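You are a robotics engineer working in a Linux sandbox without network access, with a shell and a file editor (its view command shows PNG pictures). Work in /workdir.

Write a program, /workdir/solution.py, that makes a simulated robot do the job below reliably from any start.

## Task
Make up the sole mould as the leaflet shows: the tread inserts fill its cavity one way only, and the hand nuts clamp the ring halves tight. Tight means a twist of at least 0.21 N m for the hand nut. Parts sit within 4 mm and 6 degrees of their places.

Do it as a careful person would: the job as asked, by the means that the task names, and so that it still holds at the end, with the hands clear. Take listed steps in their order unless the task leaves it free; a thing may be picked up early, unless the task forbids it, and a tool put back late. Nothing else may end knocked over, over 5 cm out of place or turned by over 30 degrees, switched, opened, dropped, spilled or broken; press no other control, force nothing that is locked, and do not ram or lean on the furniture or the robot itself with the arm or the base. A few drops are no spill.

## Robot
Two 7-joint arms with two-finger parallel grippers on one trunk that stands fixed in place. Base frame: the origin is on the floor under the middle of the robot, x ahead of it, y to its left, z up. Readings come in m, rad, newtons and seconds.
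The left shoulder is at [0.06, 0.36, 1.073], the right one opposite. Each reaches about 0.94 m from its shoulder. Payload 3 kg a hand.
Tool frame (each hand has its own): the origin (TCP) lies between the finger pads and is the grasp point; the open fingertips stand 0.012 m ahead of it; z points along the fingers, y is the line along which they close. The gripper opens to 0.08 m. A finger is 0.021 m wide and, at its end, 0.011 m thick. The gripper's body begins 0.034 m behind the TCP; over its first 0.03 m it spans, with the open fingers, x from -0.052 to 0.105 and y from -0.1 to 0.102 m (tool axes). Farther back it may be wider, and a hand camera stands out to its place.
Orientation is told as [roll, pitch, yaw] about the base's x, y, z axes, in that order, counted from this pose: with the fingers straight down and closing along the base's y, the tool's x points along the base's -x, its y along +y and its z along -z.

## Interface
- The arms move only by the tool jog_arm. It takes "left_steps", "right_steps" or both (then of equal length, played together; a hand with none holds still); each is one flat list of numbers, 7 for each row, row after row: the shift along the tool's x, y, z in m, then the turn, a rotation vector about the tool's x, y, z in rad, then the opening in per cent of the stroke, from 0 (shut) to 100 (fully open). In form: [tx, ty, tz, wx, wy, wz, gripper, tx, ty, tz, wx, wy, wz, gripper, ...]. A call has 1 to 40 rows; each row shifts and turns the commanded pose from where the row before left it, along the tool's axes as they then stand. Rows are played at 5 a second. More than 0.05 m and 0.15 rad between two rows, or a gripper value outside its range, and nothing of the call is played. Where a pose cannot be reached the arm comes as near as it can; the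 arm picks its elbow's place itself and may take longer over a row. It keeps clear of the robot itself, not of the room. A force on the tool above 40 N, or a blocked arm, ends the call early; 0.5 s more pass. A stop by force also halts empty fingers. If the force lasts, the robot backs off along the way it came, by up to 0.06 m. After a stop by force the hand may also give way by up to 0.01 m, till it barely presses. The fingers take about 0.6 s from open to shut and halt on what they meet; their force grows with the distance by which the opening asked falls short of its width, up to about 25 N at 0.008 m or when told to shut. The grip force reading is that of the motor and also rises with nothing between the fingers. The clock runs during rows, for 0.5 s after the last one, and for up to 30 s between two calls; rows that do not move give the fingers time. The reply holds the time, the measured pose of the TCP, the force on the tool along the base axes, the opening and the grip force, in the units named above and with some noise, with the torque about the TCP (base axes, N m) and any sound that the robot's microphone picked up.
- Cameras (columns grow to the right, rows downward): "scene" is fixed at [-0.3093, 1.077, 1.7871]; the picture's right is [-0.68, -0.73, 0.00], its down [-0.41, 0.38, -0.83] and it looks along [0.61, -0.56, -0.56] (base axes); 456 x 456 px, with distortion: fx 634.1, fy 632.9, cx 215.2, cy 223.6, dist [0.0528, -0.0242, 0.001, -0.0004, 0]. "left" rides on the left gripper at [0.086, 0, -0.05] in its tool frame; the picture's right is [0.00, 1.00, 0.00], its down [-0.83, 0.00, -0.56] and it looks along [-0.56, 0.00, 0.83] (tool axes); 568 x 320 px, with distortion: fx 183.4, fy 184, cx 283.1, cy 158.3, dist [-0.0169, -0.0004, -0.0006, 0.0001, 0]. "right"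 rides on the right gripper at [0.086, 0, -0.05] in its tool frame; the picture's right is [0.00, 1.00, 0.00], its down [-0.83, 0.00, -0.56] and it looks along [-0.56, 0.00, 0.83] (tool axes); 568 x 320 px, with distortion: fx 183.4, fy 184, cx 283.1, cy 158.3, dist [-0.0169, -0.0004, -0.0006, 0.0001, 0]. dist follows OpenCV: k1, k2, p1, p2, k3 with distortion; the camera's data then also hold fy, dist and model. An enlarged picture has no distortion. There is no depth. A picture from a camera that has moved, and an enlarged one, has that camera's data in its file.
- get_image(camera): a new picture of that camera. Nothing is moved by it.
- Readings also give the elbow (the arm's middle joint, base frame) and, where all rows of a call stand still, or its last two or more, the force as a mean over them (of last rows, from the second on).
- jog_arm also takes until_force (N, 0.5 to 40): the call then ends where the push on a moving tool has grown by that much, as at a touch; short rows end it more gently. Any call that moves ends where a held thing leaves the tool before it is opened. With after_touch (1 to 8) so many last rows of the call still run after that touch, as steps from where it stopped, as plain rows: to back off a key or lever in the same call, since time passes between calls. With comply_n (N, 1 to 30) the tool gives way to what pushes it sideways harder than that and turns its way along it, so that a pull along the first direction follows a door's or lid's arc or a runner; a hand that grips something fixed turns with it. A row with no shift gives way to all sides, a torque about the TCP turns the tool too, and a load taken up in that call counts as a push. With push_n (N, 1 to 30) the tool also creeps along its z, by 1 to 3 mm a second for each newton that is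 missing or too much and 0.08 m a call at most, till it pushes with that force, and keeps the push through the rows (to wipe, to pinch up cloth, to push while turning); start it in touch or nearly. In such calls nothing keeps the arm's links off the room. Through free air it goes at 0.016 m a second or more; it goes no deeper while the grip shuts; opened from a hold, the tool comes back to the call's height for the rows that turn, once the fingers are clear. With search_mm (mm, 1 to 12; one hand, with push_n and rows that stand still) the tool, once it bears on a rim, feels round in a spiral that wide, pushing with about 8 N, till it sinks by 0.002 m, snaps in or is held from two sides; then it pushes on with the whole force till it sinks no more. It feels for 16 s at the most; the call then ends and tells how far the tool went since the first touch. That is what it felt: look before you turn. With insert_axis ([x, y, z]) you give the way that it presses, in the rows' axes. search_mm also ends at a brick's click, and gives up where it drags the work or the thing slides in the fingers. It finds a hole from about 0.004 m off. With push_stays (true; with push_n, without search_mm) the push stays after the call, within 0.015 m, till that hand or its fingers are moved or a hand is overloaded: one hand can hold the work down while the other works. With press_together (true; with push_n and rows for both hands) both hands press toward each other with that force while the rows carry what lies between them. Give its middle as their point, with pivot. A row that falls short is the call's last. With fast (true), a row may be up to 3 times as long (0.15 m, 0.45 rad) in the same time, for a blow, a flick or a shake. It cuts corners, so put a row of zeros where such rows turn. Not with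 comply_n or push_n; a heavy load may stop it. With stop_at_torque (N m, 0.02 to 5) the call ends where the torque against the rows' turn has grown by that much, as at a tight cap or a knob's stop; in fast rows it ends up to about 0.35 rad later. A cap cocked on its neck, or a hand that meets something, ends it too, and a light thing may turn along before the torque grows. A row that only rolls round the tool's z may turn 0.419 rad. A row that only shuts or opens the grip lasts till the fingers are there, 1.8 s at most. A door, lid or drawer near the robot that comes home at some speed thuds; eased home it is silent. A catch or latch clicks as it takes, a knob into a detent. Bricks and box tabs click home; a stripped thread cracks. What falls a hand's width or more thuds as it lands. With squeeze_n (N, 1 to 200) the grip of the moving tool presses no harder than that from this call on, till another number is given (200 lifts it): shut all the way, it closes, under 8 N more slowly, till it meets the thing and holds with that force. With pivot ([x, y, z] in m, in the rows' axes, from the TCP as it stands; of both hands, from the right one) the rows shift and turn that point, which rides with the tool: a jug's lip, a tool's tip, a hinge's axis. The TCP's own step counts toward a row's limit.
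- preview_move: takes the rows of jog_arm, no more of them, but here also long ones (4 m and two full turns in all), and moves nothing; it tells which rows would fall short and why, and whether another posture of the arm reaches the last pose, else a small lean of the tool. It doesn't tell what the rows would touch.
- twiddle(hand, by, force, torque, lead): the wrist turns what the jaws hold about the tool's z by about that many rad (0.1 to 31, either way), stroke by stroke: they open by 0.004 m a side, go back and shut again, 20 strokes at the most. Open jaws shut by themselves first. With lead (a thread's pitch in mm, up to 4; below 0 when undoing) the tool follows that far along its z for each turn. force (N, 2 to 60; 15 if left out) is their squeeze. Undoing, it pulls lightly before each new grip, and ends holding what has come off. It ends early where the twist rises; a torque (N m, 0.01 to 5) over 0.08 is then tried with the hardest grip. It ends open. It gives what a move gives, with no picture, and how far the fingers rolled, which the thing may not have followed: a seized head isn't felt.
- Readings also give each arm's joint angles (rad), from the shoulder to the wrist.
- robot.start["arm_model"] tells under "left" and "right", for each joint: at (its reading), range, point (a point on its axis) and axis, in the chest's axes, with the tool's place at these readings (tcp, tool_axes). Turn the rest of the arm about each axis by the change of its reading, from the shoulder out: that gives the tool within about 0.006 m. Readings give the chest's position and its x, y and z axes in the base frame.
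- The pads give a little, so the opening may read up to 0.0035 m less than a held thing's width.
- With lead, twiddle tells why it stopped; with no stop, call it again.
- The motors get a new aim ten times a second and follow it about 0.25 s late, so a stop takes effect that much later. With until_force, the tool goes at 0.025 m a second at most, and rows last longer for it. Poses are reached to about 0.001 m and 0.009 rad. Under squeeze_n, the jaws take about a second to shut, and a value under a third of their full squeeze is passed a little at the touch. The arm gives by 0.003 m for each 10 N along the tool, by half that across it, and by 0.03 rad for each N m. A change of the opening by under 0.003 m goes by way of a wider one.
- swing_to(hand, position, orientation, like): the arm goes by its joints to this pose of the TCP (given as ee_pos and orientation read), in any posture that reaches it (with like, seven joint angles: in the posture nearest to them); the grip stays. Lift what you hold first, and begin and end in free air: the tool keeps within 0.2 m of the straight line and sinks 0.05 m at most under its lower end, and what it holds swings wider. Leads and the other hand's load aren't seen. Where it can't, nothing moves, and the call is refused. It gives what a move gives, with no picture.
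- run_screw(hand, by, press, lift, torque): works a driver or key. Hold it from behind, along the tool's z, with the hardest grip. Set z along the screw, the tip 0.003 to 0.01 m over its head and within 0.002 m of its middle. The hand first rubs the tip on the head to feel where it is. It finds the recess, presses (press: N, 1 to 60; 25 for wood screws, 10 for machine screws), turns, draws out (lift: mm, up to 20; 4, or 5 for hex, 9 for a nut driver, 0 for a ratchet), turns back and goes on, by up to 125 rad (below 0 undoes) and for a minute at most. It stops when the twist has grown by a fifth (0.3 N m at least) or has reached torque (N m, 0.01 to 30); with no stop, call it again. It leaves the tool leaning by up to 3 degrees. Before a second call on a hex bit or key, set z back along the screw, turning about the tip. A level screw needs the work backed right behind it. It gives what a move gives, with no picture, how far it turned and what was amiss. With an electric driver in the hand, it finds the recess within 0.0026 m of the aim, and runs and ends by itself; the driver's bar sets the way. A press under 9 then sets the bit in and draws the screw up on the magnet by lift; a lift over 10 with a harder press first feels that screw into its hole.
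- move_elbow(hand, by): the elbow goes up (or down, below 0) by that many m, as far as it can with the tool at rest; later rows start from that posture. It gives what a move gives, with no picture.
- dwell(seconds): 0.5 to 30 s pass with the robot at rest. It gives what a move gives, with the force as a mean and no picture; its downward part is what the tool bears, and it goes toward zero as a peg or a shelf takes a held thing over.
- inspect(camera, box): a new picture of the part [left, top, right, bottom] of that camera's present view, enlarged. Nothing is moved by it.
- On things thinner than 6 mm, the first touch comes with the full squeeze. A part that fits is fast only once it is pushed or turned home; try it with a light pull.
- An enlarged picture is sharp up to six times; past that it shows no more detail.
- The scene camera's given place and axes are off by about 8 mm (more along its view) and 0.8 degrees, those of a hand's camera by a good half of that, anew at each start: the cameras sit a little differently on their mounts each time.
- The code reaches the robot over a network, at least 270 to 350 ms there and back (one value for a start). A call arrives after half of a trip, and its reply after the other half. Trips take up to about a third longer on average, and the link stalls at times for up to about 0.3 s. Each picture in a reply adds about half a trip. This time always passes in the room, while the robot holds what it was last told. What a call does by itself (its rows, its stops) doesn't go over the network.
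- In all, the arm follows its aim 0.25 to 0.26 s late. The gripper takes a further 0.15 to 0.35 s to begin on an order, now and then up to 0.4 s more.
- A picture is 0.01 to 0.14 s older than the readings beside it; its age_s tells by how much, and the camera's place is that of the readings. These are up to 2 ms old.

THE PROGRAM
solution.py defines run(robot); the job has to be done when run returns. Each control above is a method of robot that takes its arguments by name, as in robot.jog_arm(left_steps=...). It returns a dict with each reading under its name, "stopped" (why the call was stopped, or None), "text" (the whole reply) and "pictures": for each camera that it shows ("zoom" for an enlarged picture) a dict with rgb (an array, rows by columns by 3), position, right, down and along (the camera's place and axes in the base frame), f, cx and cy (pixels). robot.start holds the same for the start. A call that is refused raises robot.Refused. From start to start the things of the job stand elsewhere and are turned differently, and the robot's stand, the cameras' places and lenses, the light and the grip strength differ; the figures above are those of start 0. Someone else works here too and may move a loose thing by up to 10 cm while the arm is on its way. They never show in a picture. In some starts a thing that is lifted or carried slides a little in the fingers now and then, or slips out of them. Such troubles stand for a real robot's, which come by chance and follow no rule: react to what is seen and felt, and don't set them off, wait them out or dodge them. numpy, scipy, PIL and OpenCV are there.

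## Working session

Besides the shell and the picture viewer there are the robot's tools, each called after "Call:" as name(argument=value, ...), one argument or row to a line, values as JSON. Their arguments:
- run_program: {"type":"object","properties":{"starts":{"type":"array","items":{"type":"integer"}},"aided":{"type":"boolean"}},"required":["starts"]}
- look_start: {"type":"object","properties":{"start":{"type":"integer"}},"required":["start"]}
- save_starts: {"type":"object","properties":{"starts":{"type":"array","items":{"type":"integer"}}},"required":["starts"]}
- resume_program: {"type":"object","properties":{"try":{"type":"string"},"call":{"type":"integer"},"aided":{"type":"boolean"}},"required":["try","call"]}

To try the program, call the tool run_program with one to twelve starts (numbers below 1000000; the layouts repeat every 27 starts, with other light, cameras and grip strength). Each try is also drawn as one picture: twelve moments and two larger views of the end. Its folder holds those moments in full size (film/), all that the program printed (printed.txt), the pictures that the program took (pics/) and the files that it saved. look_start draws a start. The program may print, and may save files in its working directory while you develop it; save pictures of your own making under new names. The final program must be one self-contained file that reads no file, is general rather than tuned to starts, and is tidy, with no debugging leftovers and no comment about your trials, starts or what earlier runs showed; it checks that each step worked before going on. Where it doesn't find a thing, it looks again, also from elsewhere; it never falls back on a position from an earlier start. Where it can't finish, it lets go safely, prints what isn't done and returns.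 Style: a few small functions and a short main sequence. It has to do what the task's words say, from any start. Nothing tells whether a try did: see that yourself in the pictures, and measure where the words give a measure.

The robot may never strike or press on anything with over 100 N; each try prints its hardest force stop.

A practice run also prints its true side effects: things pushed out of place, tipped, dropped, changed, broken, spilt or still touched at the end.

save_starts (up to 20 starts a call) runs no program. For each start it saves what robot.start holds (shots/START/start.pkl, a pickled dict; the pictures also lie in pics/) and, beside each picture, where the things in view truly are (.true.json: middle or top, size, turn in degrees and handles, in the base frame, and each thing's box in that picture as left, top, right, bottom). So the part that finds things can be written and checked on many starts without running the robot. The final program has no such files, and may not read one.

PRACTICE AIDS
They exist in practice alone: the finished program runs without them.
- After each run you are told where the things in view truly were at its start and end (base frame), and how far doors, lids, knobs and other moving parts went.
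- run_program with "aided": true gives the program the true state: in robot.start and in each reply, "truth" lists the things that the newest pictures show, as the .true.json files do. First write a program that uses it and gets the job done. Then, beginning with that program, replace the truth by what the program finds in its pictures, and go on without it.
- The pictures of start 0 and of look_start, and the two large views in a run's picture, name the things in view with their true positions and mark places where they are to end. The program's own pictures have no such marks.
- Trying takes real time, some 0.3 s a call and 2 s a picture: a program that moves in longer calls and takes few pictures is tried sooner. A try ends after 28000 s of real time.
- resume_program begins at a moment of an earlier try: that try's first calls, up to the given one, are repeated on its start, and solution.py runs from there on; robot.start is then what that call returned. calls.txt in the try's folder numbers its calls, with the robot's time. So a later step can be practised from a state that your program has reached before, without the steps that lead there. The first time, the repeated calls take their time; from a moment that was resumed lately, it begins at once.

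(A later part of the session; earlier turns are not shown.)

```bash
cd /workdir; for s in 0 1 4; do echo "=== $s"; grep -E "FORCED|look_for_tumbled|look_near|scoop|perch|TROUBLE|SKIPPED|DONE| find:" runs/037_start$s/trace.txt | sed -E 's/ +/ /g; s/insert//g' | grep -v "find:.*740.0 | 0.0 0.0" | cut -c1-170; done
```

```text
=== 0
 90 156 FORCED DROP heel tip  [694.5 94. 835. ]
 90 156 bring:heel tip  TROUBLE it slipped out of the fingers (forced) (692.9 -11.6 856.8 | 0.1 0.1 -89.8) w 23.0
 104 174 look_near:heel tip  None [([0.715, 0.104, 0.781], 81.0, 0)]
 110 210 look_near:heel tip  (716.0 108.9 769.1 | -0.4 -1.4 80.9) [([0.715, 0.104, 0.781], 81.0, 0)]
 110 210 find:heel tip  (716.0 108.9 769.1 | -0.4 -1.4 80.9) [([0.715, 0.104, 0.781], 81.0, 0)]
 138 293 put:heel tip  DONE
 170 354 put:heel  DONE
 209 425 put:waist  DONE
 227 466 FORCED DROP far toe  [740. 155.9 835. ]
 227 466 bring:far toe  TROUBLE it slipped out of the fingers (forced) (737.6 106.5 858.7 | 0.0 0.1 -90.1) w 27.1
 241 485 look_near:far toe  None [([0.717, 0.211, 0.756], -159.0, 117)]
 247 515 look_near:far toe  None [([0.717, 0.211, 0.756], -159.0, 117)]
 253 542 look_near:far toe  None [([0.717, 0.211, 0.756], -159.0, 117)]
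 277 594 look_for_tumbled:far toe  None [([0.717, 0.211, 0.756], -159.0, 117)]
 283 610 look_for_tumbled:far toe  None [([0.717, 0.211, 0.756], -159.0, 117)]
 289 623 look_for_tumbled:far toe  (721.3 212.6 727.1 | 0.0 90.0 37.0) [([0.717, 0.211, 0.756], -159.0, 117)]
 289 623 find:far toe  (721.3 212.6 727.1 | 0.0 90.0 37.0) [([0.717, 0.211, 0.756], -159.0, 117)]
 296 650 scoop (727.7 217.4 754.0 | 0.0 -11.5 -143.0) -> z 753.9 w 32.3/44.9
 303 669 perch:far toe  (631.5 -80.9 849.5 | -1.3 78.7 -181.5)
 315 684 look_near:far toe  None [([0.63, -0.081, 0.78], 174.0, 146)]
 321 715 look_near:far toe  None [([0.63, -0.081, 0.78], 174.0, 146)]
 327 744 look_near:far toe  None [([0.63, -0.081, 0.78], 174.0, 146)]
 348 793 look_for_tumbled:far toe  (624.6 -80.6 756.2 | 0.0 180.0 173.0) [([0.63, -0.081, 0.78], 174.0, 146)]
 348 793 find:far toe  (624.6 -80.6 756.2 | 0.0 180.0 173.0) [([0.63, -0.081, 0.78], 174.0, 146)]
 355 815 scoop (624.6 -80.6 784.0 | 0.0 -11.5 173.0) -> z 784.5 w 32.3/44.9
 363 837 perch:far toe  (630.5 -81.1 843.7 | -0.4 78.9 -180.8)
 375 852 look_near:far toe  (622.1 -81.3 768.4 | -0.6 1.0 10.0) [([0.625, -0.077, 0.781], 10.0, 0)]
 375 852 find:far toe  (622.1 -81.3 768.4 | -0.6 1.0 10.0) [([0.625, -0.077, 0.781], 10.0, 0)]
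 410 936 put:far toe  DONE
 430 982 FORCED DROP near toe  [669.3 26.3 835. ]
 430 982 bring:near toe  TROUBLE it slipped out of the fingers (forced) (669.8 -65.1 857.9 | 0.0 0.0 -90.0) w 26.8
 444 1000 look_near:near toe  None [([0.659, 0.035, 0.777], 61.0, 123)]
 450 1028 look_near:near toe  None [([0.659, 0.035, 0.777], 61.0, 123)]
 456 1056 look_near:near toe  None [([0.659, 0.035, 0.777], 61.0, 123)]
 479 1112 look_for_tumbled:near toe  (715.4 -94.3 757.8 | 0.0 90.0 -141.0) [([0.659, 0.035, 0.777], 61.0, 123)]
 479 1112 find:near toe  (715.4 -94.3 757.8 | 0.0 90.0 -141.0) [([0.659, 0.035, 0.777], 61.0, 123)]
 484 1137 scoop TROUBLE the fingers did not close on it (708.4 -99.7 783.9 | -0.1 -11.5 38.9) w 17.2
 499 1160 look_near:near toe  None [([0.659, 0.035, 0.777], 61.0, 123)]
 522 1219 look_for_tumbled:near toe  (714.9 -93.5 756.5 | 0.0 90.0 -141.9) [([0.659, 0.035, 0.777], 61.0, 123)]
 522 1219 find:near toe  (714.9 -93.5 756.5 | 0.0 90.0 -141.9) [([0.659, 0.035, 0.777], 61.0, 123)]
 529 1245 scoop (709.9 -87.2 784.0 | 0.0 0.0 -51.9) -> z 781.5 w 15.2/20.6
 536 1266 perch:near toe  (632.8 -88.9 848.8 | 0.0 0.1 90.1)
 548 1286 look_near:near toe  None [([0.659, 0.035, 0.777], 61.0, 123)]
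 554 1315 look_near:near toe  None [([0.659, 0.035, 0.777], 61.0, 123)]
 577 1371 look_for_tumbled:near toe  (631.6 -81.4 760.8 | 0.0 90.0 6.8) [([0.659, 0.035, 0.777], 61.0, 123)]
 577 1371 find:near toe  (631.6 -81.4 760.8 | 0.0 90.0 6.8) [([0.659, 0.035, 0.777], 61.0, 123)]
 583 1392 scoop (639.5 -80.5 784.0 | -0.0 -11.5 -173.2) -> z 786.0 w 37.5/49.1
 590 1410 perch:near toe  (631.4 -79.4 855.5 | -0.9 78.2 -181.0)
 602 1425 look_near:near toe  None [([0.659, 0.035, 0.777], 61.0, 123)]
 625 1480 look_for_tumbled:near toe  None [([0.659, 0.035, 0.777], 61.0, 123)]
 625 1480 find:near toe  None [([0.659, 0.035, 0.777], 61.0, 123)]
 637 1499 look_near:near toe  None [([0.659, 0.035, 0.777], 61.0, 123)]
 660 1562 look_for_tumbled:near toe  None [([0.659, 0.035, 0.777], 61.0, 123)]
 660 1562 find:near toe  None [([0.659, 0.035, 0.777], 61.0, 123)]
 660 1562 SKIPPED lost twice near toe 
 697 1651 FORCED DROP far tread  [705.4 156.1 835. ]
 697 1651 bring:far tread  TROUBLE it slipped out of the fingers (forced) (705.8 123.6 862.1 | -0.2 -0.1 -90.1) w 26.3
 711 1670 look_near:far tread  None [([0.724, 0.22, 0.753], 175.0, 136)]
 717 1702 look_near:far tread  None [([0.724, 0.22, 0.753], 175.0, 136)]
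 723 1735 look_near:far tread  None [([0.724, 0.22, 0.753], 175.0, 136)]
 743 1795 look_for_tumbled:far tread  None [([0.724, 0.22, 0.753], 175.0, 136)]
 749 1812 look_for_tumbled:far tread  (724.9 227.2 727.9 | 0.0 90.0 86.1) [([0.724, 0.22, 0.753], 175.0, 136)]
 749 1812 find:far tread  (724.9 227.2 727.9 | 0.0 90.0 86.1) [([0.724, 0.22, 0.753], 175.0, 136)]
 756 1841 scoop (725.4 235.1 754.0 | 0.0 -11.5 -93.9) -> z 754.9 w 43.0/50.0
 763 1855 perch:far tread  (633.5 -80.7 880.8 | 1.2 78.5 -179.2)
 775 1870 look_near:far tread  (585.6 -96.1 740.0 | 0.0 0.0 84.3) [([0.586, -0.097, 0.75], 84.0, 0)]
 824 2001 put:far tread  DONE
 842 2041 FORCED DROP near tread  [696.8 115.7 835. ]
 842 2041 bring:near tread  TROUBLE it slipped out of the fingers (forced) (698.2 48.4 860.8 | -0.2 0.3 -90.0) w 27.0
 856 2060 look_near:near tread  None [([0.758, 0.104, 0.781], -123.0, 0)]
 862 2086 look_near:near tread  None [([0.758, 0.104, 0.781], -123.0, 0)]
 868 2111 look_near:near tread  None [([0.758, 0.104, 0.781], -123.0, 0)]
 886 2159 look_for_tumbled:near tread  (693.6 28.8 769.5 | 0.0 180.0 90.8) [([0.758, 0.104, 0.781], -123.0, 0)]
 886 2159 find:near tread  (693.6 28.8 769.5 | 0.0 180.0 90.8) [([0.758, 0.104, 0.781], -123.0, 0)]
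 891 2173 scoop TROUBLE the fingers did not close on it (694.4 29.8 812.6 | 0.0 -11.3 -89.4) w 0.1
 905 2192 look_near:near tread  None [([0.758, 0.104, 0.781], -123.0, 0)]
 923 2237 look_for_tumbled:near tread  (692.6 28.4 775.0 | 0.0 180.0 91.2) [([0.758, 0.104, 0.781], -123.0, 0)]
 923 2237 find:near tread  (692.6 28.4 775.0 | 0.0 180.0 91.2) [([0.758, 0.104, 0.781], -123.0, 0)]
 928 2254 scoop TROUBLE the fingers did not close on it (694.9 26.0 796.2 | -0.2 -11.2 -178.4) w 0.0
 942 2272 look_near:near tread  None [([0.758, 0.104, 0.781], -123.0, 0)]
 960 2326 look_for_tumbled:near tread  None [([0.758, 0.104, 0.781], -123.0, 0)]
 960 2326 find:near tread  None [([0.758, 0.104, 0.781], -123.0, 0)]
 972 2343 look_near:near tread  None [([0.758, 0.104, 0.781], -123.0, 0)]
 990 2392 look_for_tumbled:near tread  (693.1 28.6 779.8 | 0.0 90.0 99.2) [([0.758, 0.104, 0.781], -123.0, 0)]
 990 2392 find:near tread  (693.1 28.6 779.8 | 0.0 90.0 99.2) [([0.758, 0.104, 0.781], -123.0, 0)]
 995 2408 scoop TROUBLE the fingers did not close on it (692.3 41.3 811.8 | -0.1 -11.5 -81.1) w 0.0
1009 2428 look_near:near tread  None [([0.758, 0.104, 0.781], -123.0, 0)]
1027 2480 look_for_tumbled:near tread  None [([0.758, 0.104, 0.781], -123.0, 0)]
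1027 2480 find:near tread  None [([0.758, 0.104, 0.781], -123.0, 0)]
1039 2499 look_near:near tread  None [([0.758, 0.104, 0.781], -123.0, 0)]
1057 2554 look_for_tumbled:near tread  None [([0.758, 0.104, 0.781], -123.0, 0)]
1057 2554 find:near tread  None [([0.758, 0.104, 0.781], -123.0, 0)]
1057 2554 SKIPPED lost twice near tread 
1093 2636 FORCED DROP far ball  [705.5 71.9 835. ]
1093 2636 bring:far ball  TROUBLE it slipped out of the fingers (forced) (706.1 -27.6 857.6 | -0.3 -0.2 -90.0) w 27.9
1107 2653 look_near:far ball  None [([0.722, 0.046, 0.781], -177.0, 0)]
1113 2687 look_near:far ball  (722.7 47.1 770.5 | -0.4 3.3 -176.8) [([0.722, 0.046, 0.781], -177.0, 0)]
1113 2687 find:far ball  (722.7 47.1 770.5 | -0.4 3.3 -176.8) [([0.722, 0.046, 0.781], -177.0, 0)]
1148 2770 put:far ball  DONE
1184 2845 FORCED DROP near ball  [674.7 23.3 835. ]
1184 2845 bring:near ball  TROUBLE it slipped out of the fingers (forced) (673.1 -16.7 859.4 | -0.3 -0.1 -89.8) w 27.8
1198 2863 look_near:near ball  None [([0.72, 0.039, 0.781], -174.0, 0)]
1204 2894 look_near:near ball  (720.7 40.5 769.1 | 1.0 2.2 -174.0) [([0.72, 0.039, 0.781], -174.0, 0)]
1204 2894 find:near ball  (720.7 40.5 769.1 | 1.0 2.2 -174.0) [([0.72, 0.039, 0.781], -174.0, 0)]
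1239 2977 put:near ball  DONE
=== 1
 90 150 FORCED DROP heel tip  [688.8 93.2 835. ]
 90 150 bring:heel tip  TROUBLE it slipped out of the fingers (forced) (689.2 20.3 862.2 | 0.1 0.1 -90.2) w 23.0
 104 166 look_near:heel tip  (694.4 75.0 758.5 | 1.0 -0.1 9.4) [([0.693, 0.074, 0.77], 9.0, 0)]
 104 166 find:heel tip  (694.4 75.0 758.5 | 1.0 -0.1 9.4) [([0.693, 0.074, 0.77], 9.0, 0)]
 131 240 put:heel tip  DONE
 166 302 put:heel  DONE
 201 367 put:waist  DONE
 219 411 FORCED DROP far toe  [740. 212. 835.]
 219 411 bring:far toe  TROUBLE it slipped out of the fingers (forced) (739.1 161.7 858.2 | 0.1 0.1 -90.1) w 27.1
 233 430 look_near:far toe  None [([0.74, 0.291, 0.75], 22.0, 0)]
 239 457 look_near:far toe  None [([0.74, 0.291, 0.75], 22.0, 0)]
 269 531 put:far toe  DONE
 287 572 FORCED DROP near toe  [660. 248.7 835. ]
 287 572 bring:near toe  TROUBLE it slipped out of the fingers (forced) (657.3 176.8 861.9 | -0.2 0.2 -89.7) w 26.9
 295 582 put:near toe  DONE
 313 623 FORCED DROP far tread  [740. 132.3 835. ]
 313 623 bring:far tread  TROUBLE it slipped out of the fingers (forced) (753.2 75.5 861.1 | -0.1 0.0 -90.0) w 26.7
 327 643 look_near:far tread  None [([0.792, 0.239, 0.753], -85.0, 141)]
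 333 677 look_near:far tread  None [([0.792, 0.239, 0.753], -85.0, 141)]
 339 710 look_near:far tread  None [([0.792, 0.239, 0.753], -85.0, 141)]
 361 771 look_for_tumbled:far tread  None [([0.792, 0.239, 0.753], -85.0, 141)]
 367 788 look_for_tumbled:far tread  None [([0.792, 0.239, 0.753], -85.0, 141)]
 373 804 look_for_tumbled:far tread  None [([0.792, 0.239, 0.753], -85.0, 141)]
 373 804 find:far tread  None [([0.792, 0.239, 0.753], -85.0, 141)]
 385 826 look_near:far tread  None [([0.792, 0.239, 0.753], -85.0, 141)]
 391 858 look_near:far tread  None [([0.792, 0.239, 0.753], -85.0, 141)]
 397 886 look_near:far tread  None [([0.792, 0.239, 0.753], -85.0, 141)]
 419 940 look_for_tumbled:far tread  None [([0.792, 0.239, 0.753], -85.0, 141)]
 425 956 look_for_tumbled:far tread  None [([0.792, 0.239, 0.753], -85.0, 141)]
 431 972 look_for_tumbled:far tread  None [([0.792, 0.239, 0.753], -85.0, 141)]
 431 972 find:far tread  None [([0.792, 0.239, 0.753], -85.0, 141)]
 431 972 SKIPPED lost twice far tread 
 449 1011 FORCED DROP near tread  [698.9 118.1 835. ]
 449 1011 bring:near tread  TROUBLE it slipped out of the fingers (forced) (698.9 61.5 859.1 | -0.2 0.2 -89.8) w 26.9
 463 1030 look_near:near tread  None [([0.643, 0.119, 0.783], -13.0, 125)]
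 469 1057 look_near:near tread  None [([0.643, 0.119, 0.783], -13.0, 125)]
 475 1084 look_near:near tread  None [([0.643, 0.119, 0.783], -13.0, 125)]
 493 1132 look_for_tumbled:near tread  None [([0.643, 0.119, 0.783], -13.0, 125)]
 499 1148 look_for_tumbled:near tread  None [([0.643, 0.119, 0.783], -13.0, 125)]
 505 1164 look_for_tumbled:near tread  (682.8 217.6 750.4 | 0.0 90.0 155.7) [([0.643, 0.119, 0.783], -13.0, 125)]
 505 1164 find:near tread  (682.8 217.6 750.4 | 0.0 90.0 155.7) [([0.643, 0.119, 0.783], -13.0, 125)]
 512 1194 scoop (675.5 220.9 754.0 | 0.0 -11.5 -24.3) -> z 763.8 w 40.5/49.1
 520 1217 perch:near tread  (628.5 -84.3 843.9 | -0.6 78.4 -180.6)
 532 1231 look_near:near tread  None [([0.643, 0.119, 0.783], -13.0, 125)]
 538 1262 look_near:near tread  None [([0.643, 0.119, 0.783], -13.0, 125)]
 544 1291 look_near:near tread  None [([0.643, 0.119, 0.783], -13.0, 125)]
 562 1342 look_for_tumbled:near tread  (655.2 -80.3 774.0 | 0.0 90.0 -175.7) [([0.643, 0.119, 0.783], -13.0, 125)]
 562 1342 find:near tread  (655.2 -80.3 774.0 | 0.0 90.0 -175.7) [([0.643, 0.119, 0.783], -13.0, 125)]
 569 1367 scoop (647.3 -80.9 784.0 | -0.0 -11.5 4.3) -> z 784.9 w 38.7/49.1
 576 1386 perch:near tread  (629.1 -83.0 860.5 | 1.1 78.4 -178.9)
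 588 1400 look_near:near tread  None [([0.643, 0.119, 0.783], -13.0, 125)]
 606 1454 look_for_tumbled:near tread  None [([0.643, 0.119, 0.783], -13.0, 125)]
 606 1454 find:near tread  None [([0.643, 0.119, 0.783], -13.0, 125)]
 618 1472 look_near:near tread  None [([0.643, 0.119, 0.783], -13.0, 125)]
 636 1529 look_for_tumbled:near tread  None [([0.643, 0.119, 0.783], -13.0, 125)]
 636 1529 find:near tread  None [([0.643, 0.119, 0.783], -13.0, 125)]
 636 1529 SKIPPED lost twice near tread 
 654 1574 FORCED DROP far ball  [660. 251.6 835. ]
 654 1574 bring:far ball  TROUBLE it slipped out of the fingers (forced) (658.6 171.0 857.7 | -0.1 0.3 -89.9) w 28.2
 668 1593 look_near:far ball  (691.8 211.3 740.0 | 0.0 0.0 180.0) [([0.692, 0.212, 0.75], 180.0, 0)]
 694 1666 put:far ball  DONE
 732 1748 FORCED DROP near ball  [674.3 29.6 835. ]
 732 1748 bring:near ball  TROUBLE it slipped out of the fingers (forced) (675.5 -71.7 860.5 | 0.1 0.2 -90.1) w 27.4
 746 1765 look_near:near ball  None [([0.711, 0.049, 0.786], -129.0, 23)]
 752 1792 look_near:near ball  (710.5 -21.6 758.4 | -8.8 3.0 -178.6) [([0.711, 0.049, 0.786], -129.0, 23)]
 752 1792 find:near ball  (710.5 -21.6 758.4 | -8.8 3.0 -178.6) [([0.711, 0.049, 0.786], -129.0, 23)]
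 773 1863 grasp:near ball  TROUBLE it is no longer where it was seen (700.6 319.4 814.3 | 0.1 -0.2 -179.8) w 30.2
 787 1884 look_near:near ball  None [([0.711, 0.049, 0.786], -129.0, 23)]
 804 1934 look_for_tumbled:near ball  (701.2 317.3 727.6 | 0.0 90.0 88.0) [([0.711, 0.049, 0.786], -129.0, 23)]
 804 1934 find:near ball  (701.2 317.3 727.6 | 0.0 90.0 88.0) [([0.711, 0.049, 0.786], -129.0, 23)]
 811 1963 scoop (701.5 325.2 754.0 | 0.0 -11.5 -92.0) -> z 754.2 w 38.6/48.1
 818 1983 perch:near ball  (628.9 -82.9 847.0 | -1.9 78.6 -182.2)
 830 1997 look_near:near ball  None [([0.711, 0.049, 0.786], -129.0, 23)]
 836 2021 look_near:near ball  None [([0.711, 0.049, 0.786], -129.0, 23)]
 842 2046 look_near:near ball  None [([0.711, 0.049, 0.786], -129.0, 23)]
 859 2093 look_for_tumbled:near ball  (634.0 -83.7 760.5 | 0.0 90.0 -0.4) [([0.711, 0.049, 0.786], -129.0, 23)]
 859 2093 find:near ball  (634.0 -83.7 760.5 | 0.0 90.0 -0.4) [([0.711, 0.049, 0.786], -129.0, 23)]
 866 2115 scoop (642.0 -83.8 784.0 | 0.0 -11.5 179.6) -> z 784.2 w 38.8/48.1
 874 2136 perch:near ball  (631.9 -81.3 841.8 | 0.1 78.5 -180.0)
 886 2149 look_near:near ball  None [([0.711, 0.049, 0.786], -129.0, 23)]
 903 2194 look_for_tumbled:near ball  (631.9 -83.3 755.9 | 0.0 90.0 -170.2) [([0.711, 0.049, 0.786], -129.0, 23)]
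 903 2194 find:near ball  (631.9 -83.3 755.9 | 0.0 90.0 -170.2) [([0.711, 0.049, 0.786], -129.0, 23)]
 910 2220 scoop (624.1 -84.7 784.0 | 0.0 -11.5 9.8) -> z 785.0 w 39.0/48.1
 917 2242 perch:near ball  (632.2 -84.2 847.7 | 0.5 78.2 -179.6)
 929 2255 look_near:near ball  None [([0.711, 0.049, 0.786], -129.0, 23)]
 946 2307 look_for_tumbled:near ball  (636.4 -83.2 760.0 | 0.0 90.0 -180.0) [([0.711, 0.049, 0.786], -129.0, 23)]
 946 2307 find:near ball  (636.4 -83.2 760.0 | 0.0 90.0 -180.0) [([0.711, 0.049, 0.786], -129.0, 23)]
 953 2332 scoop (628.4 -83.2 784.0 | 0.0 -11.5 0.0) -> z 787.0 w 39.2/48.1
 961 2356 perch:near ball  (631.0 -82.0 844.3 | -0.9 78.5 -181.4)
 973 2369 look_near:near ball  None [([0.711, 0.049, 0.786], -129.0, 23)]
 990 2423 look_for_tumbled:near ball  (630.7 -83.9 757.4 | 0.0 90.0 -172.3) [([0.711, 0.049, 0.786], -129.0, 23)]
 990 2423 find:near ball  (630.7 -83.9 757.4 | 0.0 90.0 -172.3) [([0.711, 0.049, 0.786], -129.0, 23)]
 997 2450 scoop (622.8 -84.9 784.0 | -0.0 -11.5 7.7) -> z 784.4 w 38.7/48.1
1004 2471 perch:near ball  (632.3 -82.8 853.9 | -1.3 78.7 -181.6)
1016 2485 look_near:near ball  None [([0.711, 0.049, 0.786], -129.0, 23)]
1032 2534 look_for_tumbled:near ball  (636.6 -83.2 762.3 | 0.0 90.0 179.4) [([0.711, 0.049, 0.786], -129.0, 23)]
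1032 2534 find:near ball  (636.6 -83.2 762.3 | 0.0 90.0 179.4) [([0.711, 0.049, 0.786], -129.0, 23)]
1039 2561 scoop (628.6 -83.1 784.0 | 0.0 -11.5 -0.6) -> z 785.9 w 39.2/48.1
1047 2585 perch:near ball  (629.6 -84.0 844.9 | -0.2 78.7 -180.3)
1059 2599 look_near:near ball  None [([0.711, 0.049, 0.786], -129.0, 23)]
1076 2652 look_for_tumbled:near ball  (630.3 -82.8 755.9 | 0.0 90.0 -170.9) [([0.711, 0.049, 0.786], -129.0, 23)]
1076 2652 find:near ball  (630.3 -82.8 755.9 | 0.0 90.0 -170.9) [([0.711, 0.049, 0.786], -129.0, 23)]
1083 2678 scoop (622.4 -84.1 784.0 | -0.0 -11.5 9.1) -> z 785.8 w 38.7/48.1
1090 2700 perch:near ball  (631.9 -80.6 851.1 | 1.0 78.8 -179.4)
1102 2715 look_near:near ball  None [([0.711, 0.049, 0.786], -129.0, 23)]
1119 2772 look_for_tumbled:near ball  (636.8 -82.5 758.3 | 0.0 90.0 179.3) [([0.711, 0.049, 0.786], -129.0, 23)]
1119 2772 find:near ball  (636.8 -82.5 758.3 | 0.0 90.0 179.3) [([0.711, 0.049, 0.786], -129.0, 23)]
1125 2797 scoop (628.8 -82.4 784.0 | 0.0 -11.5 -0.7) -> z 785.0 w 39.0/48.1
1133 2820 perch:near ball  (628.5 -83.0 844.5 | -0.2 78.9 -180.3)
1145 2835 look_near:near ball  None [([0.711, 0.049, 0.786], -129.0, 23)]
1162 2889 look_for_tumbled:near ball  (629.2 -82.7 756.8 | 0.0 90.0 -172.6) [([0.711, 0.049, 0.786], -129.0, 23)]
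1162 2889 find:near ball  (629.2 -82.7 756.8 | 0.0 90.0 -172.6) [([0.711, 0.049, 0.786], -129.0, 23)]
1169 2917 scoop (621.2 -83.7 784.0 | 0.0 -11.5 7.4) -> z 784.9 w 38.8/48.1
1176 2939 perch:near ball  (627.5 -80.2 848.5 | -0.7 78.2 -180.5)
1188 2952 look_near:near ball  None [([0.711, 0.049, 0.786], -129.0, 23)]
1205 3012 look_for_tumbled:near ball  (634.8 -82.2 762.9 | 0.0 90.0 -179.7) [([0.711, 0.049, 0.786], -129.0, 23)]
1205 3012 find:near ball  (634.8 -82.2 762.9 | 0.0 90.0 -179.7) [([0.711, 0.049, 0.786], -129.0, 23)]
1212 3039 scoop (626.8 -82.3 784.0 | 0.0 -11.5 0.3) -> z 785.2 w 38.8/48.1
1220 3062 perch:near ball  (631.9 -81.4 843.0 | -0.4 78.8 -180.3)
1226 3069 SKIPPED the near ball  did not go in
=== 4
 90 162 FORCED DROP heel tip  [706.5 256.6 835. ]
 90 162 bring:heel tip  TROUBLE it slipped out of the fingers (forced) (705.8 219.2 860.1 | 0.0 0.3 -90.0) w 22.6
 104 182 look_near:heel tip  (740.3 226.5 744.5 | 3.4 -14.3 39.4) [([0.737, 0.221, 0.756], 40.0, 16)]
 104 182 find:heel tip  (740.3 226.5 744.5 | 3.4 -14.3 39.4) [([0.737, 0.221, 0.756], 40.0, 16)]
 131 262 put:heel tip  DONE
 171 335 put:heel  DONE
 210 410 put:waist  DONE
 229 454 FORCED DROP far toe  [736.6 111.2 835. ]
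 229 454 bring:far toe  TROUBLE it slipped out of the fingers (forced) (736.0 40.5 860.9 | -0.2 0.4 -89.8) w 26.8
 243 474 look_near:far toe  None [([0.686, 0.149, 0.784], -6.0, 90)]
 249 504 look_near:far toe  None [([0.686, 0.149, 0.784], -6.0, 90)]
 255 530 look_near:far toe  None [([0.686, 0.149, 0.784], -6.0, 90)]
 277 582 look_for_tumbled:far toe  None [([0.686, 0.149, 0.784], -6.0, 90)]
 283 597 look_for_tumbled:far toe  (706.1 98.8 756.5 | 0.0 180.0 76.3) [([0.686, 0.149, 0.784], -6.0, 90)]
 283 597 find:far toe  (706.1 98.8 756.5 | 0.0 180.0 76.3) [([0.686, 0.149, 0.784], -6.0, 90)]
 288 620 scoop TROUBLE the fingers did not close on it (707.1 99.5 795.3 | -0.2 -11.4 76.1) w 0.0
 302 645 look_near:far toe  None [([0.686, 0.149, 0.784], -6.0, 90)]
 324 698 look_for_tumbled:far toe  (704.4 98.3 757.0 | 0.0 180.0 76.5) [([0.686, 0.149, 0.784], -6.0, 90)]
 324 698 find:far toe  (704.4 98.3 757.0 | 0.0 180.0 76.5) [([0.686, 0.149, 0.784], -6.0, 90)]
 329 716 scoop TROUBLE the fingers did not close on it (706.2 95.6 795.5 | 0.1 -11.2 -193.4) w 0.1
 343 735 look_near:far toe  None [([0.686, 0.149, 0.784], -6.0, 90)]
 365 788 look_for_tumbled:far toe  (705.5 98.1 760.0 | 0.0 180.0 77.4) [([0.686, 0.149, 0.784], -6.0, 90)]
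 365 788 find:far toe  (705.5 98.1 760.0 | 0.0 180.0 77.4) [([0.686, 0.149, 0.784], -6.0, 90)]
 370 810 scoop TROUBLE the fingers did not close on it (704.8 96.2 794.6 | 0.1 -11.1 76.8) w 0.1
 384 836 look_near:far toe  None [([0.686, 0.149, 0.784], -6.0, 90)]
 406 887 look_for_tumbled:far toe  None [([0.686, 0.149, 0.784], -6.0, 90)]
 406 887 find:far toe  None [([0.686, 0.149, 0.784], -6.0, 90)]
 418 906 look_near:far toe  None [([0.686, 0.149, 0.784], -6.0, 90)]
 440 959 look_for_tumbled:far toe  None [([0.686, 0.149, 0.784], -6.0, 90)]
 440 959 find:far toe  None [([0.686, 0.149, 0.784], -6.0, 90)]
 440 959 SKIPPED lost twice far toe 
 458 1001 FORCED DROP near toe  [660.6 137.8 835. ]
 458 1001 bring:near toe  TROUBLE it slipped out of the fingers (forced) (662.4 73.9 859.6 | -0.4 -0.2 -90.1) w 26.7
 472 1021 look_near:near toe  None [([0.637, 0.146, 0.781], 128.0, 0)]
 478 1047 look_near:near toe  (636.4 140.1 769.5 | 2.1 0.7 128.0) [([0.637, 0.146, 0.781], 128.0, 0)]
 478 1047 find:near toe  (636.4 140.1 769.5 | 2.1 0.7 128.0) [([0.637, 0.146, 0.781], 128.0, 0)]
 508 1132 put:near toe  DONE
 515 1146 grasp:far tread  TROUBLE it is no longer where it was seen (796.8 321.4 813.8 | -0.1 0.1 -204.6) w 28.5
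 529 1169 look_near:far tread  None [([0.824, 0.395, 0.75], 160.0, 0)]
 547 1229 FORCED DROP far tread  [740. 113.9 835. ]
 547 1229 bring:far tread  TROUBLE it slipped out of the fingers (forced) (738.6 15.4 858.6 | -0.2 -0.2 -90.3) w 27.5
 561 1249 look_near:far tread  None [([0.795, 0.161, 0.75], 123.0, 180)]
 567 1280 look_near:far tread  None [([0.795, 0.161, 0.75], 123.0, 180)]
 573 1314 look_near:far tread  None [([0.795, 0.161, 0.75], 123.0, 180)]
 595 1371 look_for_tumbled:far tread  None [([0.795, 0.161, 0.75], 123.0, 180)]
 601 1388 look_for_tumbled:far tread  None [([0.795, 0.161, 0.75], 123.0, 180)]
 607 1405 look_for_tumbled:far tread  (794.6 161.3 735.2 | 0.0 180.0 122.8) [([0.795, 0.161, 0.75], 123.0, 180)]
 607 1405 find:far tread  (794.6 161.3 735.2 | 0.0 180.0 122.8) [([0.795, 0.161, 0.75], 123.0, 180)]
 614 1433 scoop (794.6 161.3 754.0 | 0.0 -11.5 -147.2) -> z 756.0 w 41.5/50.0
 622 1455 perch:far tread  (629.5 -80.9 845.1 | 0.6 78.4 -179.0)
 634 1471 look_near:far tread  None [([0.634, -0.081, 0.788], 91.0, 90)]
 640 1501 look_near:far tread  None [([0.634, -0.081, 0.788], 91.0, 90)]
 646 1534 look_near:far tread  None [([0.634, -0.081, 0.788], 91.0, 90)]
 666 1597 look_for_tumbled:far tread  (633.6 -80.0 776.1 | 0.0 90.0 179.5) [([0.634, -0.081, 0.788], 91.0, 90)]
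 666 1597 find:far tread  (633.6 -80.0 776.1 | 0.0 90.0 179.5) [([0.634, -0.081, 0.788], 91.0, 90)]
 673 1625 scoop (625.6 -79.9 784.0 | 0.0 -11.5 -0.5) -> z 784.5 w 43.0/50.0
 680 1648 perch:far tread  (631.9 -80.4 846.3 | 0.1 78.3 -179.9)
 692 1663 look_near:far tread  None [([0.627, -0.08, 0.78], -84.0, 180)]
 711 1727 look_for_tumbled:far tread  (625.3 -80.4 765.0 | 0.0 180.0 -84.4) [([0.627, -0.08, 0.78], -84.0, 180)]
 711 1727 find:far tread  (625.3 -80.4 765.0 | 0.0 180.0 -84.4) [([0.627, -0.08, 0.78], -84.0, 180)]
 718 1752 scoop (625.3 -80.4 784.0 | 0.0 -11.5 -84.4) -> z 780.9 w 38.7/50.0
 725 1773 perch:far tread  (628.9 -80.6 846.9 | 0.3 78.2 -179.9)
 737 1789 look_near:far tread  None [([0.634, -0.08, 0.79], 89.0, 90)]
 756 1847 look_for_tumbled:far tread  (634.3 -80.3 776.1 | 0.0 90.0 -177.6) [([0.634, -0.08, 0.79], 89.0, 90)]
 756 1847 find:far tread  (634.3 -80.3 776.1 | 0.0 90.0 -177.6) [([0.634, -0.08, 0.79], 89.0, 90)]
 763 1874 scoop (626.3 -80.7 784.0 | 0.0 -11.5 2.4) -> z 783.8 w 40.6/50.0
 771 1898 perch:far tread  (629.6 -81.6 841.3 | 0.7 78.8 -179.5)
 783 1914 look_near:far tread  None [([0.624, -0.083, 0.78], -4.0, 180)]
 802 1976 look_for_tumbled:far tread  (624.0 -83.3 764.6 | 0.0 180.0 -4.6) [([0.624, -0.083, 0.78], -4.0, 180)]
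 802 1976 find:far tread  (624.0 -83.3 764.6 | 0.0 180.0 -4.6) [([0.624, -0.083, 0.78], -4.0, 180)]
 809 2004 scoop (624.0 -83.3 784.0 | 0.0 -11.5 -4.6) -> z 784.2 w 38.5/50.0
 816 2027 perch:far tread  (628.6 -84.4 845.6 | -0.2 79.1 -180.3)
 828 2042 look_near:far tread  None [([0.633, -0.081, 0.79], 88.0, 90)]
 847 2095 look_for_tumbled:far tread  (632.7 -83.2 779.4 | 0.0 90.0 -180.0) [([0.633, -0.081, 0.79], 88.0, 90)]
 847 2095 find:far tread  (632.7 -83.2 779.4 | 0.0 90.0 -180.0) [([0.633, -0.081, 0.79], 88.0, 90)]
 854 2122 scoop (624.7 -83.2 784.0 | 0.0 -11.5 0.0) -> z 784.8 w 40.4/50.0
 862 2146 perch:far tread  (630.1 -80.4 845.4 | -0.7 78.7 -180.7)
 874 2161 look_near:far tread  None [([0.625, -0.08, 0.78], -4.0, 180)]
 894 2216 look_for_tumbled:far tread  (624.2 -80.3 763.3 | 0.0 180.0 -4.0) [([0.625, -0.08, 0.78], -4.0, 180)]
 894 2216 find:far tread  (624.2 -80.3 763.3 | 0.0 180.0 -4.0) [([0.625, -0.08, 0.78], -4.0, 180)]
 901 2242 scoop (624.2 -80.3 784.0 | 0.0 -11.5 -4.0) -> z 784.1 w 38.9/50.0
 908 2264 perch:far tread  (631.8 -79.9 846.7 | 0.5 79.1 -179.6)
 920 2280 look_near:far tread  None [([0.635, -0.081, 0.79], 88.0, 90)]
 939 2332 look_for_tumbled:far tread  (634.0 -81.2 781.4 | 0.0 90.0 -179.8) [([0.635, -0.081, 0.79], 88.0, 90)]
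 939 2332 find:far tread  (634.0 -81.2 781.4 | 0.0 90.0 -179.8) [([0.635, -0.081, 0.79], 88.0, 90)]
 946 2357 scoop (626.0 -81.3 784.0 | 0.0 -11.5 0.2) -> z 785.2 w 40.1/50.0
 953 2380 perch:far tread  (630.8 -80.8 846.4 | 2.0 78.4 -178.2)
 965 2396 look_near:far tread  None [([0.625, -0.081, 0.78], -4.0, 180)]
 984 2455 look_for_tumbled:far tread  (623.8 -80.0 764.6 | 0.0 180.0 -5.0) [([0.625, -0.081, 0.78], -4.0, 180)]
 984 2455 find:far tread  (623.8 -80.0 764.6 | 0.0 180.0 -5.0) [([0.625, -0.081, 0.78], -4.0, 180)]
 991 2480 scoop (623.8 -80.0 784.0 | 0.0 -11.5 -5.0) -> z 783.8 w 38.9/50.0
 998 2502 perch:far tread  (630.8 -81.4 849.1 | 0.1 78.5 -180.1)
1010 2518 look_near:far tread  None [([0.634, -0.081, 0.79], 89.0, 90)]
1029 2583 look_for_tumbled:far tread  (633.7 -82.0 777.8 | 0.0 90.0 -177.9) [([0.634, -0.081, 0.79], 89.0, 90)]
1029 2583 find:far tread  (633.7 -82.0 777.8 | 0.0 90.0 -177.9) [([0.634, -0.081, 0.79], 89.0, 90)]
1036 2610 scoop (625.7 -82.3 784.0 | 0.0 -11.5 2.1) -> z 783.7 w 40.7/50.0
1043 2633 perch:far tread  (629.8 -81.9 844.8 | 0.2 79.0 -179.6)
1049 2641 SKIPPED the far tread  did not go in
1067 2682 FORCED DROP near tread  [714.4 196.3 835. ]
1067 2682 bring:near tread  TROUBLE it slipped out of the fingers (forced) (715.3 97.3 858.2 | -0.1 0.3 -90.2) w 26.6
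1081 2703 look_near:near tread  None [([0.781, 0.187, 0.75], -25.0, 180)]
1087 2734 look_near:near tread  None [([0.781, 0.187, 0.75], -25.0, 180)]
1093 2764 look_near:near tread  None [([0.781, 0.187, 0.75], -25.0, 180)]
1115 2825 look_for_tumbled:near tread  None [([0.781, 0.187, 0.75], -25.0, 180)]
1121 2843 look_for_tumbled:near tread  (678.9 150.2 771.2 | 0.0 90.0 79.5) [([0.781, 0.187, 0.75], -25.0, 180)]
1121 2843 find:near tread  (678.9 150.2 771.2 | 0.0 90.0 79.5) [([0.781, 0.187, 0.75], -25.0, 180)]
1128 2867 scoop (680.4 158.1 784.0 | 0.0 -11.5 -100.5) -> z 784.9 w 39.0/49.1
1135 2884 perch:near tread  (630.6 -81.0 864.2 | -0.7 78.7 -180.8)
1147 2900 look_near:near tread  None [([0.781, 0.187, 0.75], -25.0, 180)]
1153 2934 look_near:near tread  None [([0.781, 0.187, 0.75], -25.0, 180)]
1159 2968 look_near:near tread  None [([0.781, 0.187, 0.75], -25.0, 180)]
1181 3032 look_for_tumbled:near tread  None [([0.781, 0.187, 0.75], -25.0, 180)]
1187 3049 look_for_tumbled:near tread  None [([0.781, 0.187, 0.75], -25.0, 180)]
1193 3068 look_for_tumbled:near tread  None [([0.781, 0.187, 0.75], -25.0, 180)]
1193 3068 find:near tread  None [([0.781, 0.187, 0.75], -25.0, 180)]
1205 3087 look_near:near tread  None [([0.781, 0.187, 0.75], -25.0, 180)]
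1211 3119 look_near:near tread  None [([0.781, 0.187, 0.75], -25.0, 180)]
1217 3151 look_near:near tread  None [([0.781, 0.187, 0.75], -25.0, 180)]
1239 3216 look_for_tumbled:near tread  None [([0.781, 0.187, 0.75], -25.0, 180)]
1245 3236 look_for_tumbled:near tread  None [([0.781, 0.187, 0.75], -25.0, 180)]
1251 3256 look_for_tumbled:near tread  None [([0.781, 0.187, 0.75], -25.0, 180)]
1251 3256 find:near tread  None [([0.781, 0.187, 0.75], -25.0, 180)]
1251 3256 SKIPPED lost twice near tread 
1269 3301 FORCED DROP far ball  [660. 194.6 835. ]
1269 3301 bring:far ball  TROUBLE it slipped out of the fingers (forced) (657.1 101.8 860.4 | 0.0 0.1 -89.9) w 27.8
1283 3322 look_near:far ball  None [([0.644, 0.29, 0.752], 160.0, 138)]
1289 3357 look_near:far ball  None [([0.644, 0.29, 0.752], 160.0, 138)]
1295 3392 look_near:far ball  None [([0.644, 0.29, 0.752], 160.0, 138)]
1316 3458 look_for_tumbled:far ball  None [([0.644, 0.29, 0.752], 160.0, 138)]
1322 3478 look_for_tumbled:far ball  None [([0.644, 0.29, 0.752], 160.0, 138)]
1328 3498 look_for_tumbled:far ball  None [([0.644, 0.29, 0.752], 160.0, 138)]
1328 3498 find:far ball  None [([0.644, 0.29, 0.752], 160.0, 138)]
1340 3521 look_near:far ball  None [([0.644, 0.29, 0.752], 160.0, 138)]
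1346 3558 look_near:far ball  None [([0.644, 0.29, 0.752], 160.0, 138)]
1352 3594 look_near:far ball  None [([0.644, 0.29, 0.752], 160.0, 138)]
1373 3660 look_for_tumbled:far ball  None [([0.644, 0.29, 0.752], 160.0, 138)]
1379 3678 look_for_tumbled:far ball  None [([0.644, 0.29, 0.752], 160.0, 138)]
1385 3698 look_for_tumbled:far ball  None [([0.644, 0.29, 0.752], 160.0, 138)]
1385 3698 find:far ball  None [([0.644, 0.29, 0.752], 160.0, 138)]
1385 3698 SKIPPED lost twice far ball 
1421 3782 FORCED DROP near ball  [700.1 256.1 835. ]
1421 3782 bring:near ball  TROUBLE it slipped out of the fingers (forced) (698.4 208.1 859.6 | 0.3 -0.1 -89.8) w 28.3
1435 3803 look_near:near ball  (748.7 247.0 741.0 | -0.0 6.5 -173.1) [([0.748, 0.246, 0.75], -173.0, 0)]
1435 3803 find:near ball  (748.7 247.0 741.0 | -0.0 6.5 -173.1) [([0.748, 0.246, 0.75], -173.0, 0)]
1467 3888 put:near ball  DONE
```

```bash
cd /workdir; for s in 2 5 6; do echo "=== $s"; grep -E "FORCED|scoop|TROUBLE|SKIPPED|DONE| find:" runs/037_start$s/trace.txt | sed -E 's/ +/ /g; s/insert//g; s/^ ?([0-9]+) [0-9]+/\1/' | grep -v "find:.*740.0 | 0.0 0.0" | grep -v "(forced)" | grep -v "did not go in (" | cut -c1-130 | head -42; done
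```

```text
=== 2
90 FORCED DROP heel tip  [693.5 93.5 835. ]
110 find:heel tip  (710.7 85.3 766.8 | -15.1 -9.2 59.9) [([0.707, 0.083, 0.777], 60.0, 18)]
145 put:heel tip  DONE
152 grasp:heel  TROUBLE it is no longer where it was seen (793.6 247.2 815.2 | 0.2 -0.1 8.5) w 25.3
205 put:heel  DONE
240 put:waist  DONE
258 FORCED DROP far toe  [715.8 53.7 835. ]
317 find:far toe  (706.2 97.1 760.4 | 0.0 180.0 76.7) [([0.718, 0.06, 0.784], -30.0, 100)]
322 scoop TROUBLE the fingers did not close on it (707.0 96.8 794.8 | -0.2 -11.1 76.6) w 0.0
357 find:far toe  (706.0 98.5 757.1 | 0.0 180.0 78.5) [([0.718, 0.06, 0.784], -30.0, 100)]
362 scoop TROUBLE the fingers did not close on it (706.5 97.9 816.7 | 0.3 -11.5 -191.4) w 0.2
397 find:far toe  (705.1 99.1 757.8 | 0.0 180.0 77.9) [([0.718, 0.06, 0.784], -30.0, 100)]
402 scoop TROUBLE the fingers did not close on it (704.5 98.0 795.4 | 0.2 -11.5 77.4) w 0.2
437 find:far toe  None [([0.718, 0.06, 0.784], -30.0, 100)]
470 find:far toe  (705.0 98.3 758.6 | 0.0 180.0 77.8) [([0.718, 0.06, 0.784], -30.0, 100)]
475 scoop TROUBLE the fingers did not close on it (705.2 99.7 816.7 | 0.3 -11.4 -192.1) w 0.1
510 find:far toe  (704.5 98.8 758.8 | 0.0 180.0 77.2) [([0.717, 0.058, 0.783], -30.0, 107)]
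517 scoop (704.5 98.8 784.0 | -0.0 -11.5 77.2) -> z 785.0 w 31.6/44.9
582 find:far toe  (680.5 59.3 782.8 | 0.0 180.0 -7.0) [([0.718, 0.048, 0.782], -16.0, 136)]
588 scoop TROUBLE the fingers did not close on it (682.3 57.6 784.7 | 0.2 -11.6 -6.4) w 12.5
624 find:far toe  None [([0.718, 0.048, 0.782], -17.0, 139)]
657 find:far toe  None [([0.718, 0.048, 0.782], -17.0, 139)]
657 SKIPPED lost twice far toe 
675 FORCED DROP near toe  [660. 62.8 835. ]
730 find:near toe  (628.4 104.3 762.2 | 0.0 90.0 48.5) [([0.631, 0.104, 0.779], -41.0, 90)]
737 scoop (633.8 110.3 784.0 | -0.0 -11.5 -131.5) -> z 786.2 w 41.7/49.1
790 find:near toe  (654.4 -83.0 759.3 | 0.0 180.0 -96.5) [([0.656, -0.083, 0.782], -97.0, 164)]
796 scoop (654.4 -83.0 784.0 | 0.0 -11.5 -96.5) -> z 792.7 w 28.9/49.1
815 find:near toe  (631.1 -112.5 771.7 | 1.0 -1.1 94.2) [([0.634, -0.108, 0.781], 94.0, 0)]
869 find:near toe  (630.1 -113.6 767.9 | 3.6 1.8 91.8) [([0.633, -0.108, 0.781], 94.0, 0)]
919 find:near toe  (630.4 -115.7 770.5 | 2.4 1.7 90.8) [([0.635, -0.111, 0.781], 91.0, 0)]
977 find:near toe  (632.0 -115.8 768.1 | -1.6 0.6 90.8) [([0.634, -0.111, 0.781], 91.0, 0)]
1013 put:near toe  DONE
1049 FORCED DROP far tread  [698.4 298.4 835. ]
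1641 SKIPPED the far tread  did not go in
1659 FORCED DROP near tread  [708.2 227.3 835. ]
1712 find:near tread  (688.6 258.3 736.6 | 0.0 180.0 -77.5) [([0.689, 0.257, 0.75], -78.0, 180)]
1719 scoop (688.6 258.3 754.0 | 0.0 -11.5 -77.5) -> z 754.7 w 39.6/49.1
1768 find:near tread  (638.8 -82.2 779.9 | 0.0 90.0 -179.6) [([0.637, -0.081, 0.786], 90.0, 90)]
1775 scoop (630.8 -82.3 784.0 | 0.0 -11.5 0.4) -> z 784.7 w 39.7/49.1
1813 find:near tread  (637.5 -81.1 761.7 | 0.0 180.0 5.6) [([0.636, -0.081, 0.78], 6.0, 180)]
1820 scoop (637.5 -81.1 784.0 | 0.0 -11.5 5.6) -> z 782.7 w 39.3/49.1
=== 5
90 FORCED DROP heel tip  [710.6 238.1 835. ]
144 find:heel tip  (740.9 204.7 734.7 | 0.0 90.0 152.7) [([0.744, 0.203, 0.75], -28.0, 150)]
151 scoop (737.3 197.6 754.0 | 0.0 0.0 -117.3) -> z 765.6 w 8.8/20.6
211 find:heel tip  (626.8 -82.0 769.6 | 0.0 90.0 2.1) [([0.627, -0.084, 0.792], 91.0, 90)]
218 scoop (634.8 -81.7 784.0 | 0.0 -11.5 -177.9) -> z 786.1 w 58.4/64.2
267 find:heel tip  (625.7 -85.3 766.5 | 0.0 180.0 166.4) [([0.625, -0.087, 0.78], 166.0, 180)]
274 scoop (625.7 -85.3 784.0 | 0.0 -11.5 166.4) -> z 784.4 w 56.9/64.2
320 find:heel tip  None [([0.636, -0.081, 0.788], 90.0, 90)]
359 find:heel tip  None [([0.636, -0.081, 0.788], 90.0, 90)]
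359 SKIPPED lost twice heel tip 
399 put:heel  DONE
406 grasp:waist  TROUBLE it is no longer where it was seen (639.1 424.4 815.8 | 0.1 0.5 19.5) w 25.0
460 put:waist  DONE
478 FORCED DROP far toe  [740. 53.8 835. ]
540 find:far toe  None [([0.862, 0.143, 0.753], -2.0, 141)]
588 find:far toe  (703.0 1.8 780.7 | 0.0 90.0 -97.2) [([0.862, 0.143, 0.753], -2.0, 141)]
593 scoop TROUBLE the fingers did not close on it (702.0 -6.0 794.7 | 0.2 -11.5 82.4) w 0.1
631 find:far toe  None [([0.862, 0.143, 0.753], -2.0, 141)]
667 find:far toe  (705.3 2.1 778.4 | 0.0 90.0 -96.2) [([0.862, 0.143, 0.753], -2.0, 141)]
673 scoop TROUBLE the fingers did not close on it (714.9 2.9 783.7 | -0.1 -0.2 -6.3) w 9.9
711 find:far toe  None [([0.862, 0.143, 0.753], -2.0, 141)]
747 find:far toe  None [([0.862, 0.143, 0.753], -2.0, 141)]
747 SKIPPED lost twice far toe 
765 FORCED DROP near toe  [661.1 137. 835. ]
822 find:near toe  (621.5 176.7 740.7 | 0.0 90.0 110.9) [([0.617, 0.178, 0.758], 24.0, 96)]
828 scoop TROUBLE the fingers did not close on it (620.3 185.1 756.2 | 0.1 -11.7 -69.3) w 55.5
868 find:near toe  (612.5 204.8 752.6 | 0.0 90.0 -61.9) [([0.625, 0.18, 0.757], 46.0, 115)]
873 scoop TROUBLE the fingers did not close on it (619.8 206.6 792.4 | -0.2 -0.3 27.8) w 0.0
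911 find:near toe  (611.8 205.3 750.6 | 0.0 90.0 -61.3) [([0.625, 0.181, 0.757], 46.0, 116)]
918 scoop (615.6 198.2 754.0 | 0.0 0.0 -61.3) -> z 752.3 w 33.7/49.1
984 find:near toe  None [([0.633, 0.183, 0.756], 0.0, 111)]
1044 find:near toe  (672.0 19.1 771.9 | 0.0 90.0 168.1) [([0.633, 0.183, 0.756], 0.0, 111)]
1049 scoop TROUBLE the fingers did not close on it (664.9 22.0 794.0 | -0.1 -11.2 -11.8) w 0.0
1087 find:near toe  None [([0.633, 0.183, 0.756], 0.0, 111)]
1123 find:near toe  None [([0.633, 0.183, 0.756], 0.0, 111)]
1123 SKIPPED lost twice near toe 
1142 FORCED DROP far tread  [740. 260.6 835. ]
1199 find:far tread  None [([0.701, 0.333, 0.753], -116.0, 136)]
1256 find:far tread  None [([0.701, 0.333, 0.753], -116.0, 136)]
1256 SKIPPED lost twice far tread 
1274 FORCED DROP near tread  [696.4 117.5 835. ]
1341 put:near tread  DONE
=== 6
90 FORCED DROP heel tip  [697.9 161.8 835. ]
116 find:heel tip  (724.1 219.4 746.2 | -5.0 -14.6 144.2) [([0.729, 0.216, 0.756], 145.0, 18)]
146 put:heel tip  DONE
181 put:heel  DONE
220 put:waist  DONE
238 FORCED DROP far toe  [710.8 82.6 835. ]
285 find:far toe  (676.8 62.3 779.6 | 0.0 180.0 92.5) [([0.699, 0.11, 0.78], 29.0, 180)]
291 scoop TROUBLE stopped in row 1 (left hand): the force on the tool passed its limit at 40 N (the readings are from after the st
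326 find:far toe  (697.6 110.8 758.6 | 0.0 180.0 29.7) [([0.699, 0.11, 0.78], 29.0, 180)]
332 scoop (697.6 110.8 784.0 | -0.0 -11.5 29.7) -> z 785.7 w 32.2/44.9
397 find:far toe  None [([0.636, -0.071, 0.781], -89.0, 90)]
454 find:far toe  (701.8 3.3 780.3 | 0.0 90.0 -93.9) [([0.636, -0.071, 0.781], -89.0, 90)]
461 scoop (709.8 2.8 784.0 | 0.0 0.0 -3.9) -> z 781.8 w 11.1/20.6
519 find:far toe  (638.0 -16.2 767.4 | 0.0 180.0 33.0) [([0.636, -0.067, 0.781], -89.0, 90)]
525 scoop (638.0 -16.2 784.0 | 0.0 -11.5 33.0) -> z 793.4 w 31.1/44.9
571 find:far toe  (648.6 -92.2 777.8 | 0.0 90.0 -15.2) [([0.64, -0.061, 0.778], -96.0, 125)]
577 scoop TROUBLE it slipped out of the fingers (657.1 -95.2 812.1 | -0.2 -11.6 -195.3) w 8.9
614 find:far toe  (659.1 -103.7 777.6 | 0.0 90.0 76.0) [([0.619, -0.049, 0.778], 152.0, 126)]
620 scoop (661.1 -95.9 784.0 | 0.0 -11.5 -104.0) -> z 793.1 w 40.9/44.9
674 find:far toe  None [([0.618, -0.048, 0.778], 152.0, 126)]
721 find:far toe  None [([0.618, -0.048, 0.778], 152.0, 126)]
721 SKIPPED lost twice far toe 
739 FORCED DROP near toe  [660. 221.4 835. ]
794 put:near toe  DONE
832 FORCED DROP far tread  [708.3 86.5 835. ]
852 find:far tread  (721.0 118.9 769.7 | 0.8 0.3 -109.0) [([0.72, 0.119, 0.781], -109.0, 0)]
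879 put:far tread  DONE
897 FORCED DROP near tread  [716.5 254.5 835. ]
946 put:near tread  DONE
982 FORCED DROP far ball  [704.6 113.5 835. ]
996 find:far ball  (729.1 69.6 770.9 | 0.2 -0.4 97.9) [([0.729, 0.069, 0.781], 98.0, 0)]
1044 put:far ball  DONE
1062 FORCED DROP near ball  [740. 191.7 835. ]
1118 find:near ball  None [([0.818, 0.246, 0.753], 46.0, 134)]
1172 find:near ball  None [([0.818, 0.246, 0.753], 46.0, 134)]
1172 SKIPPED lost twice near ball 
```

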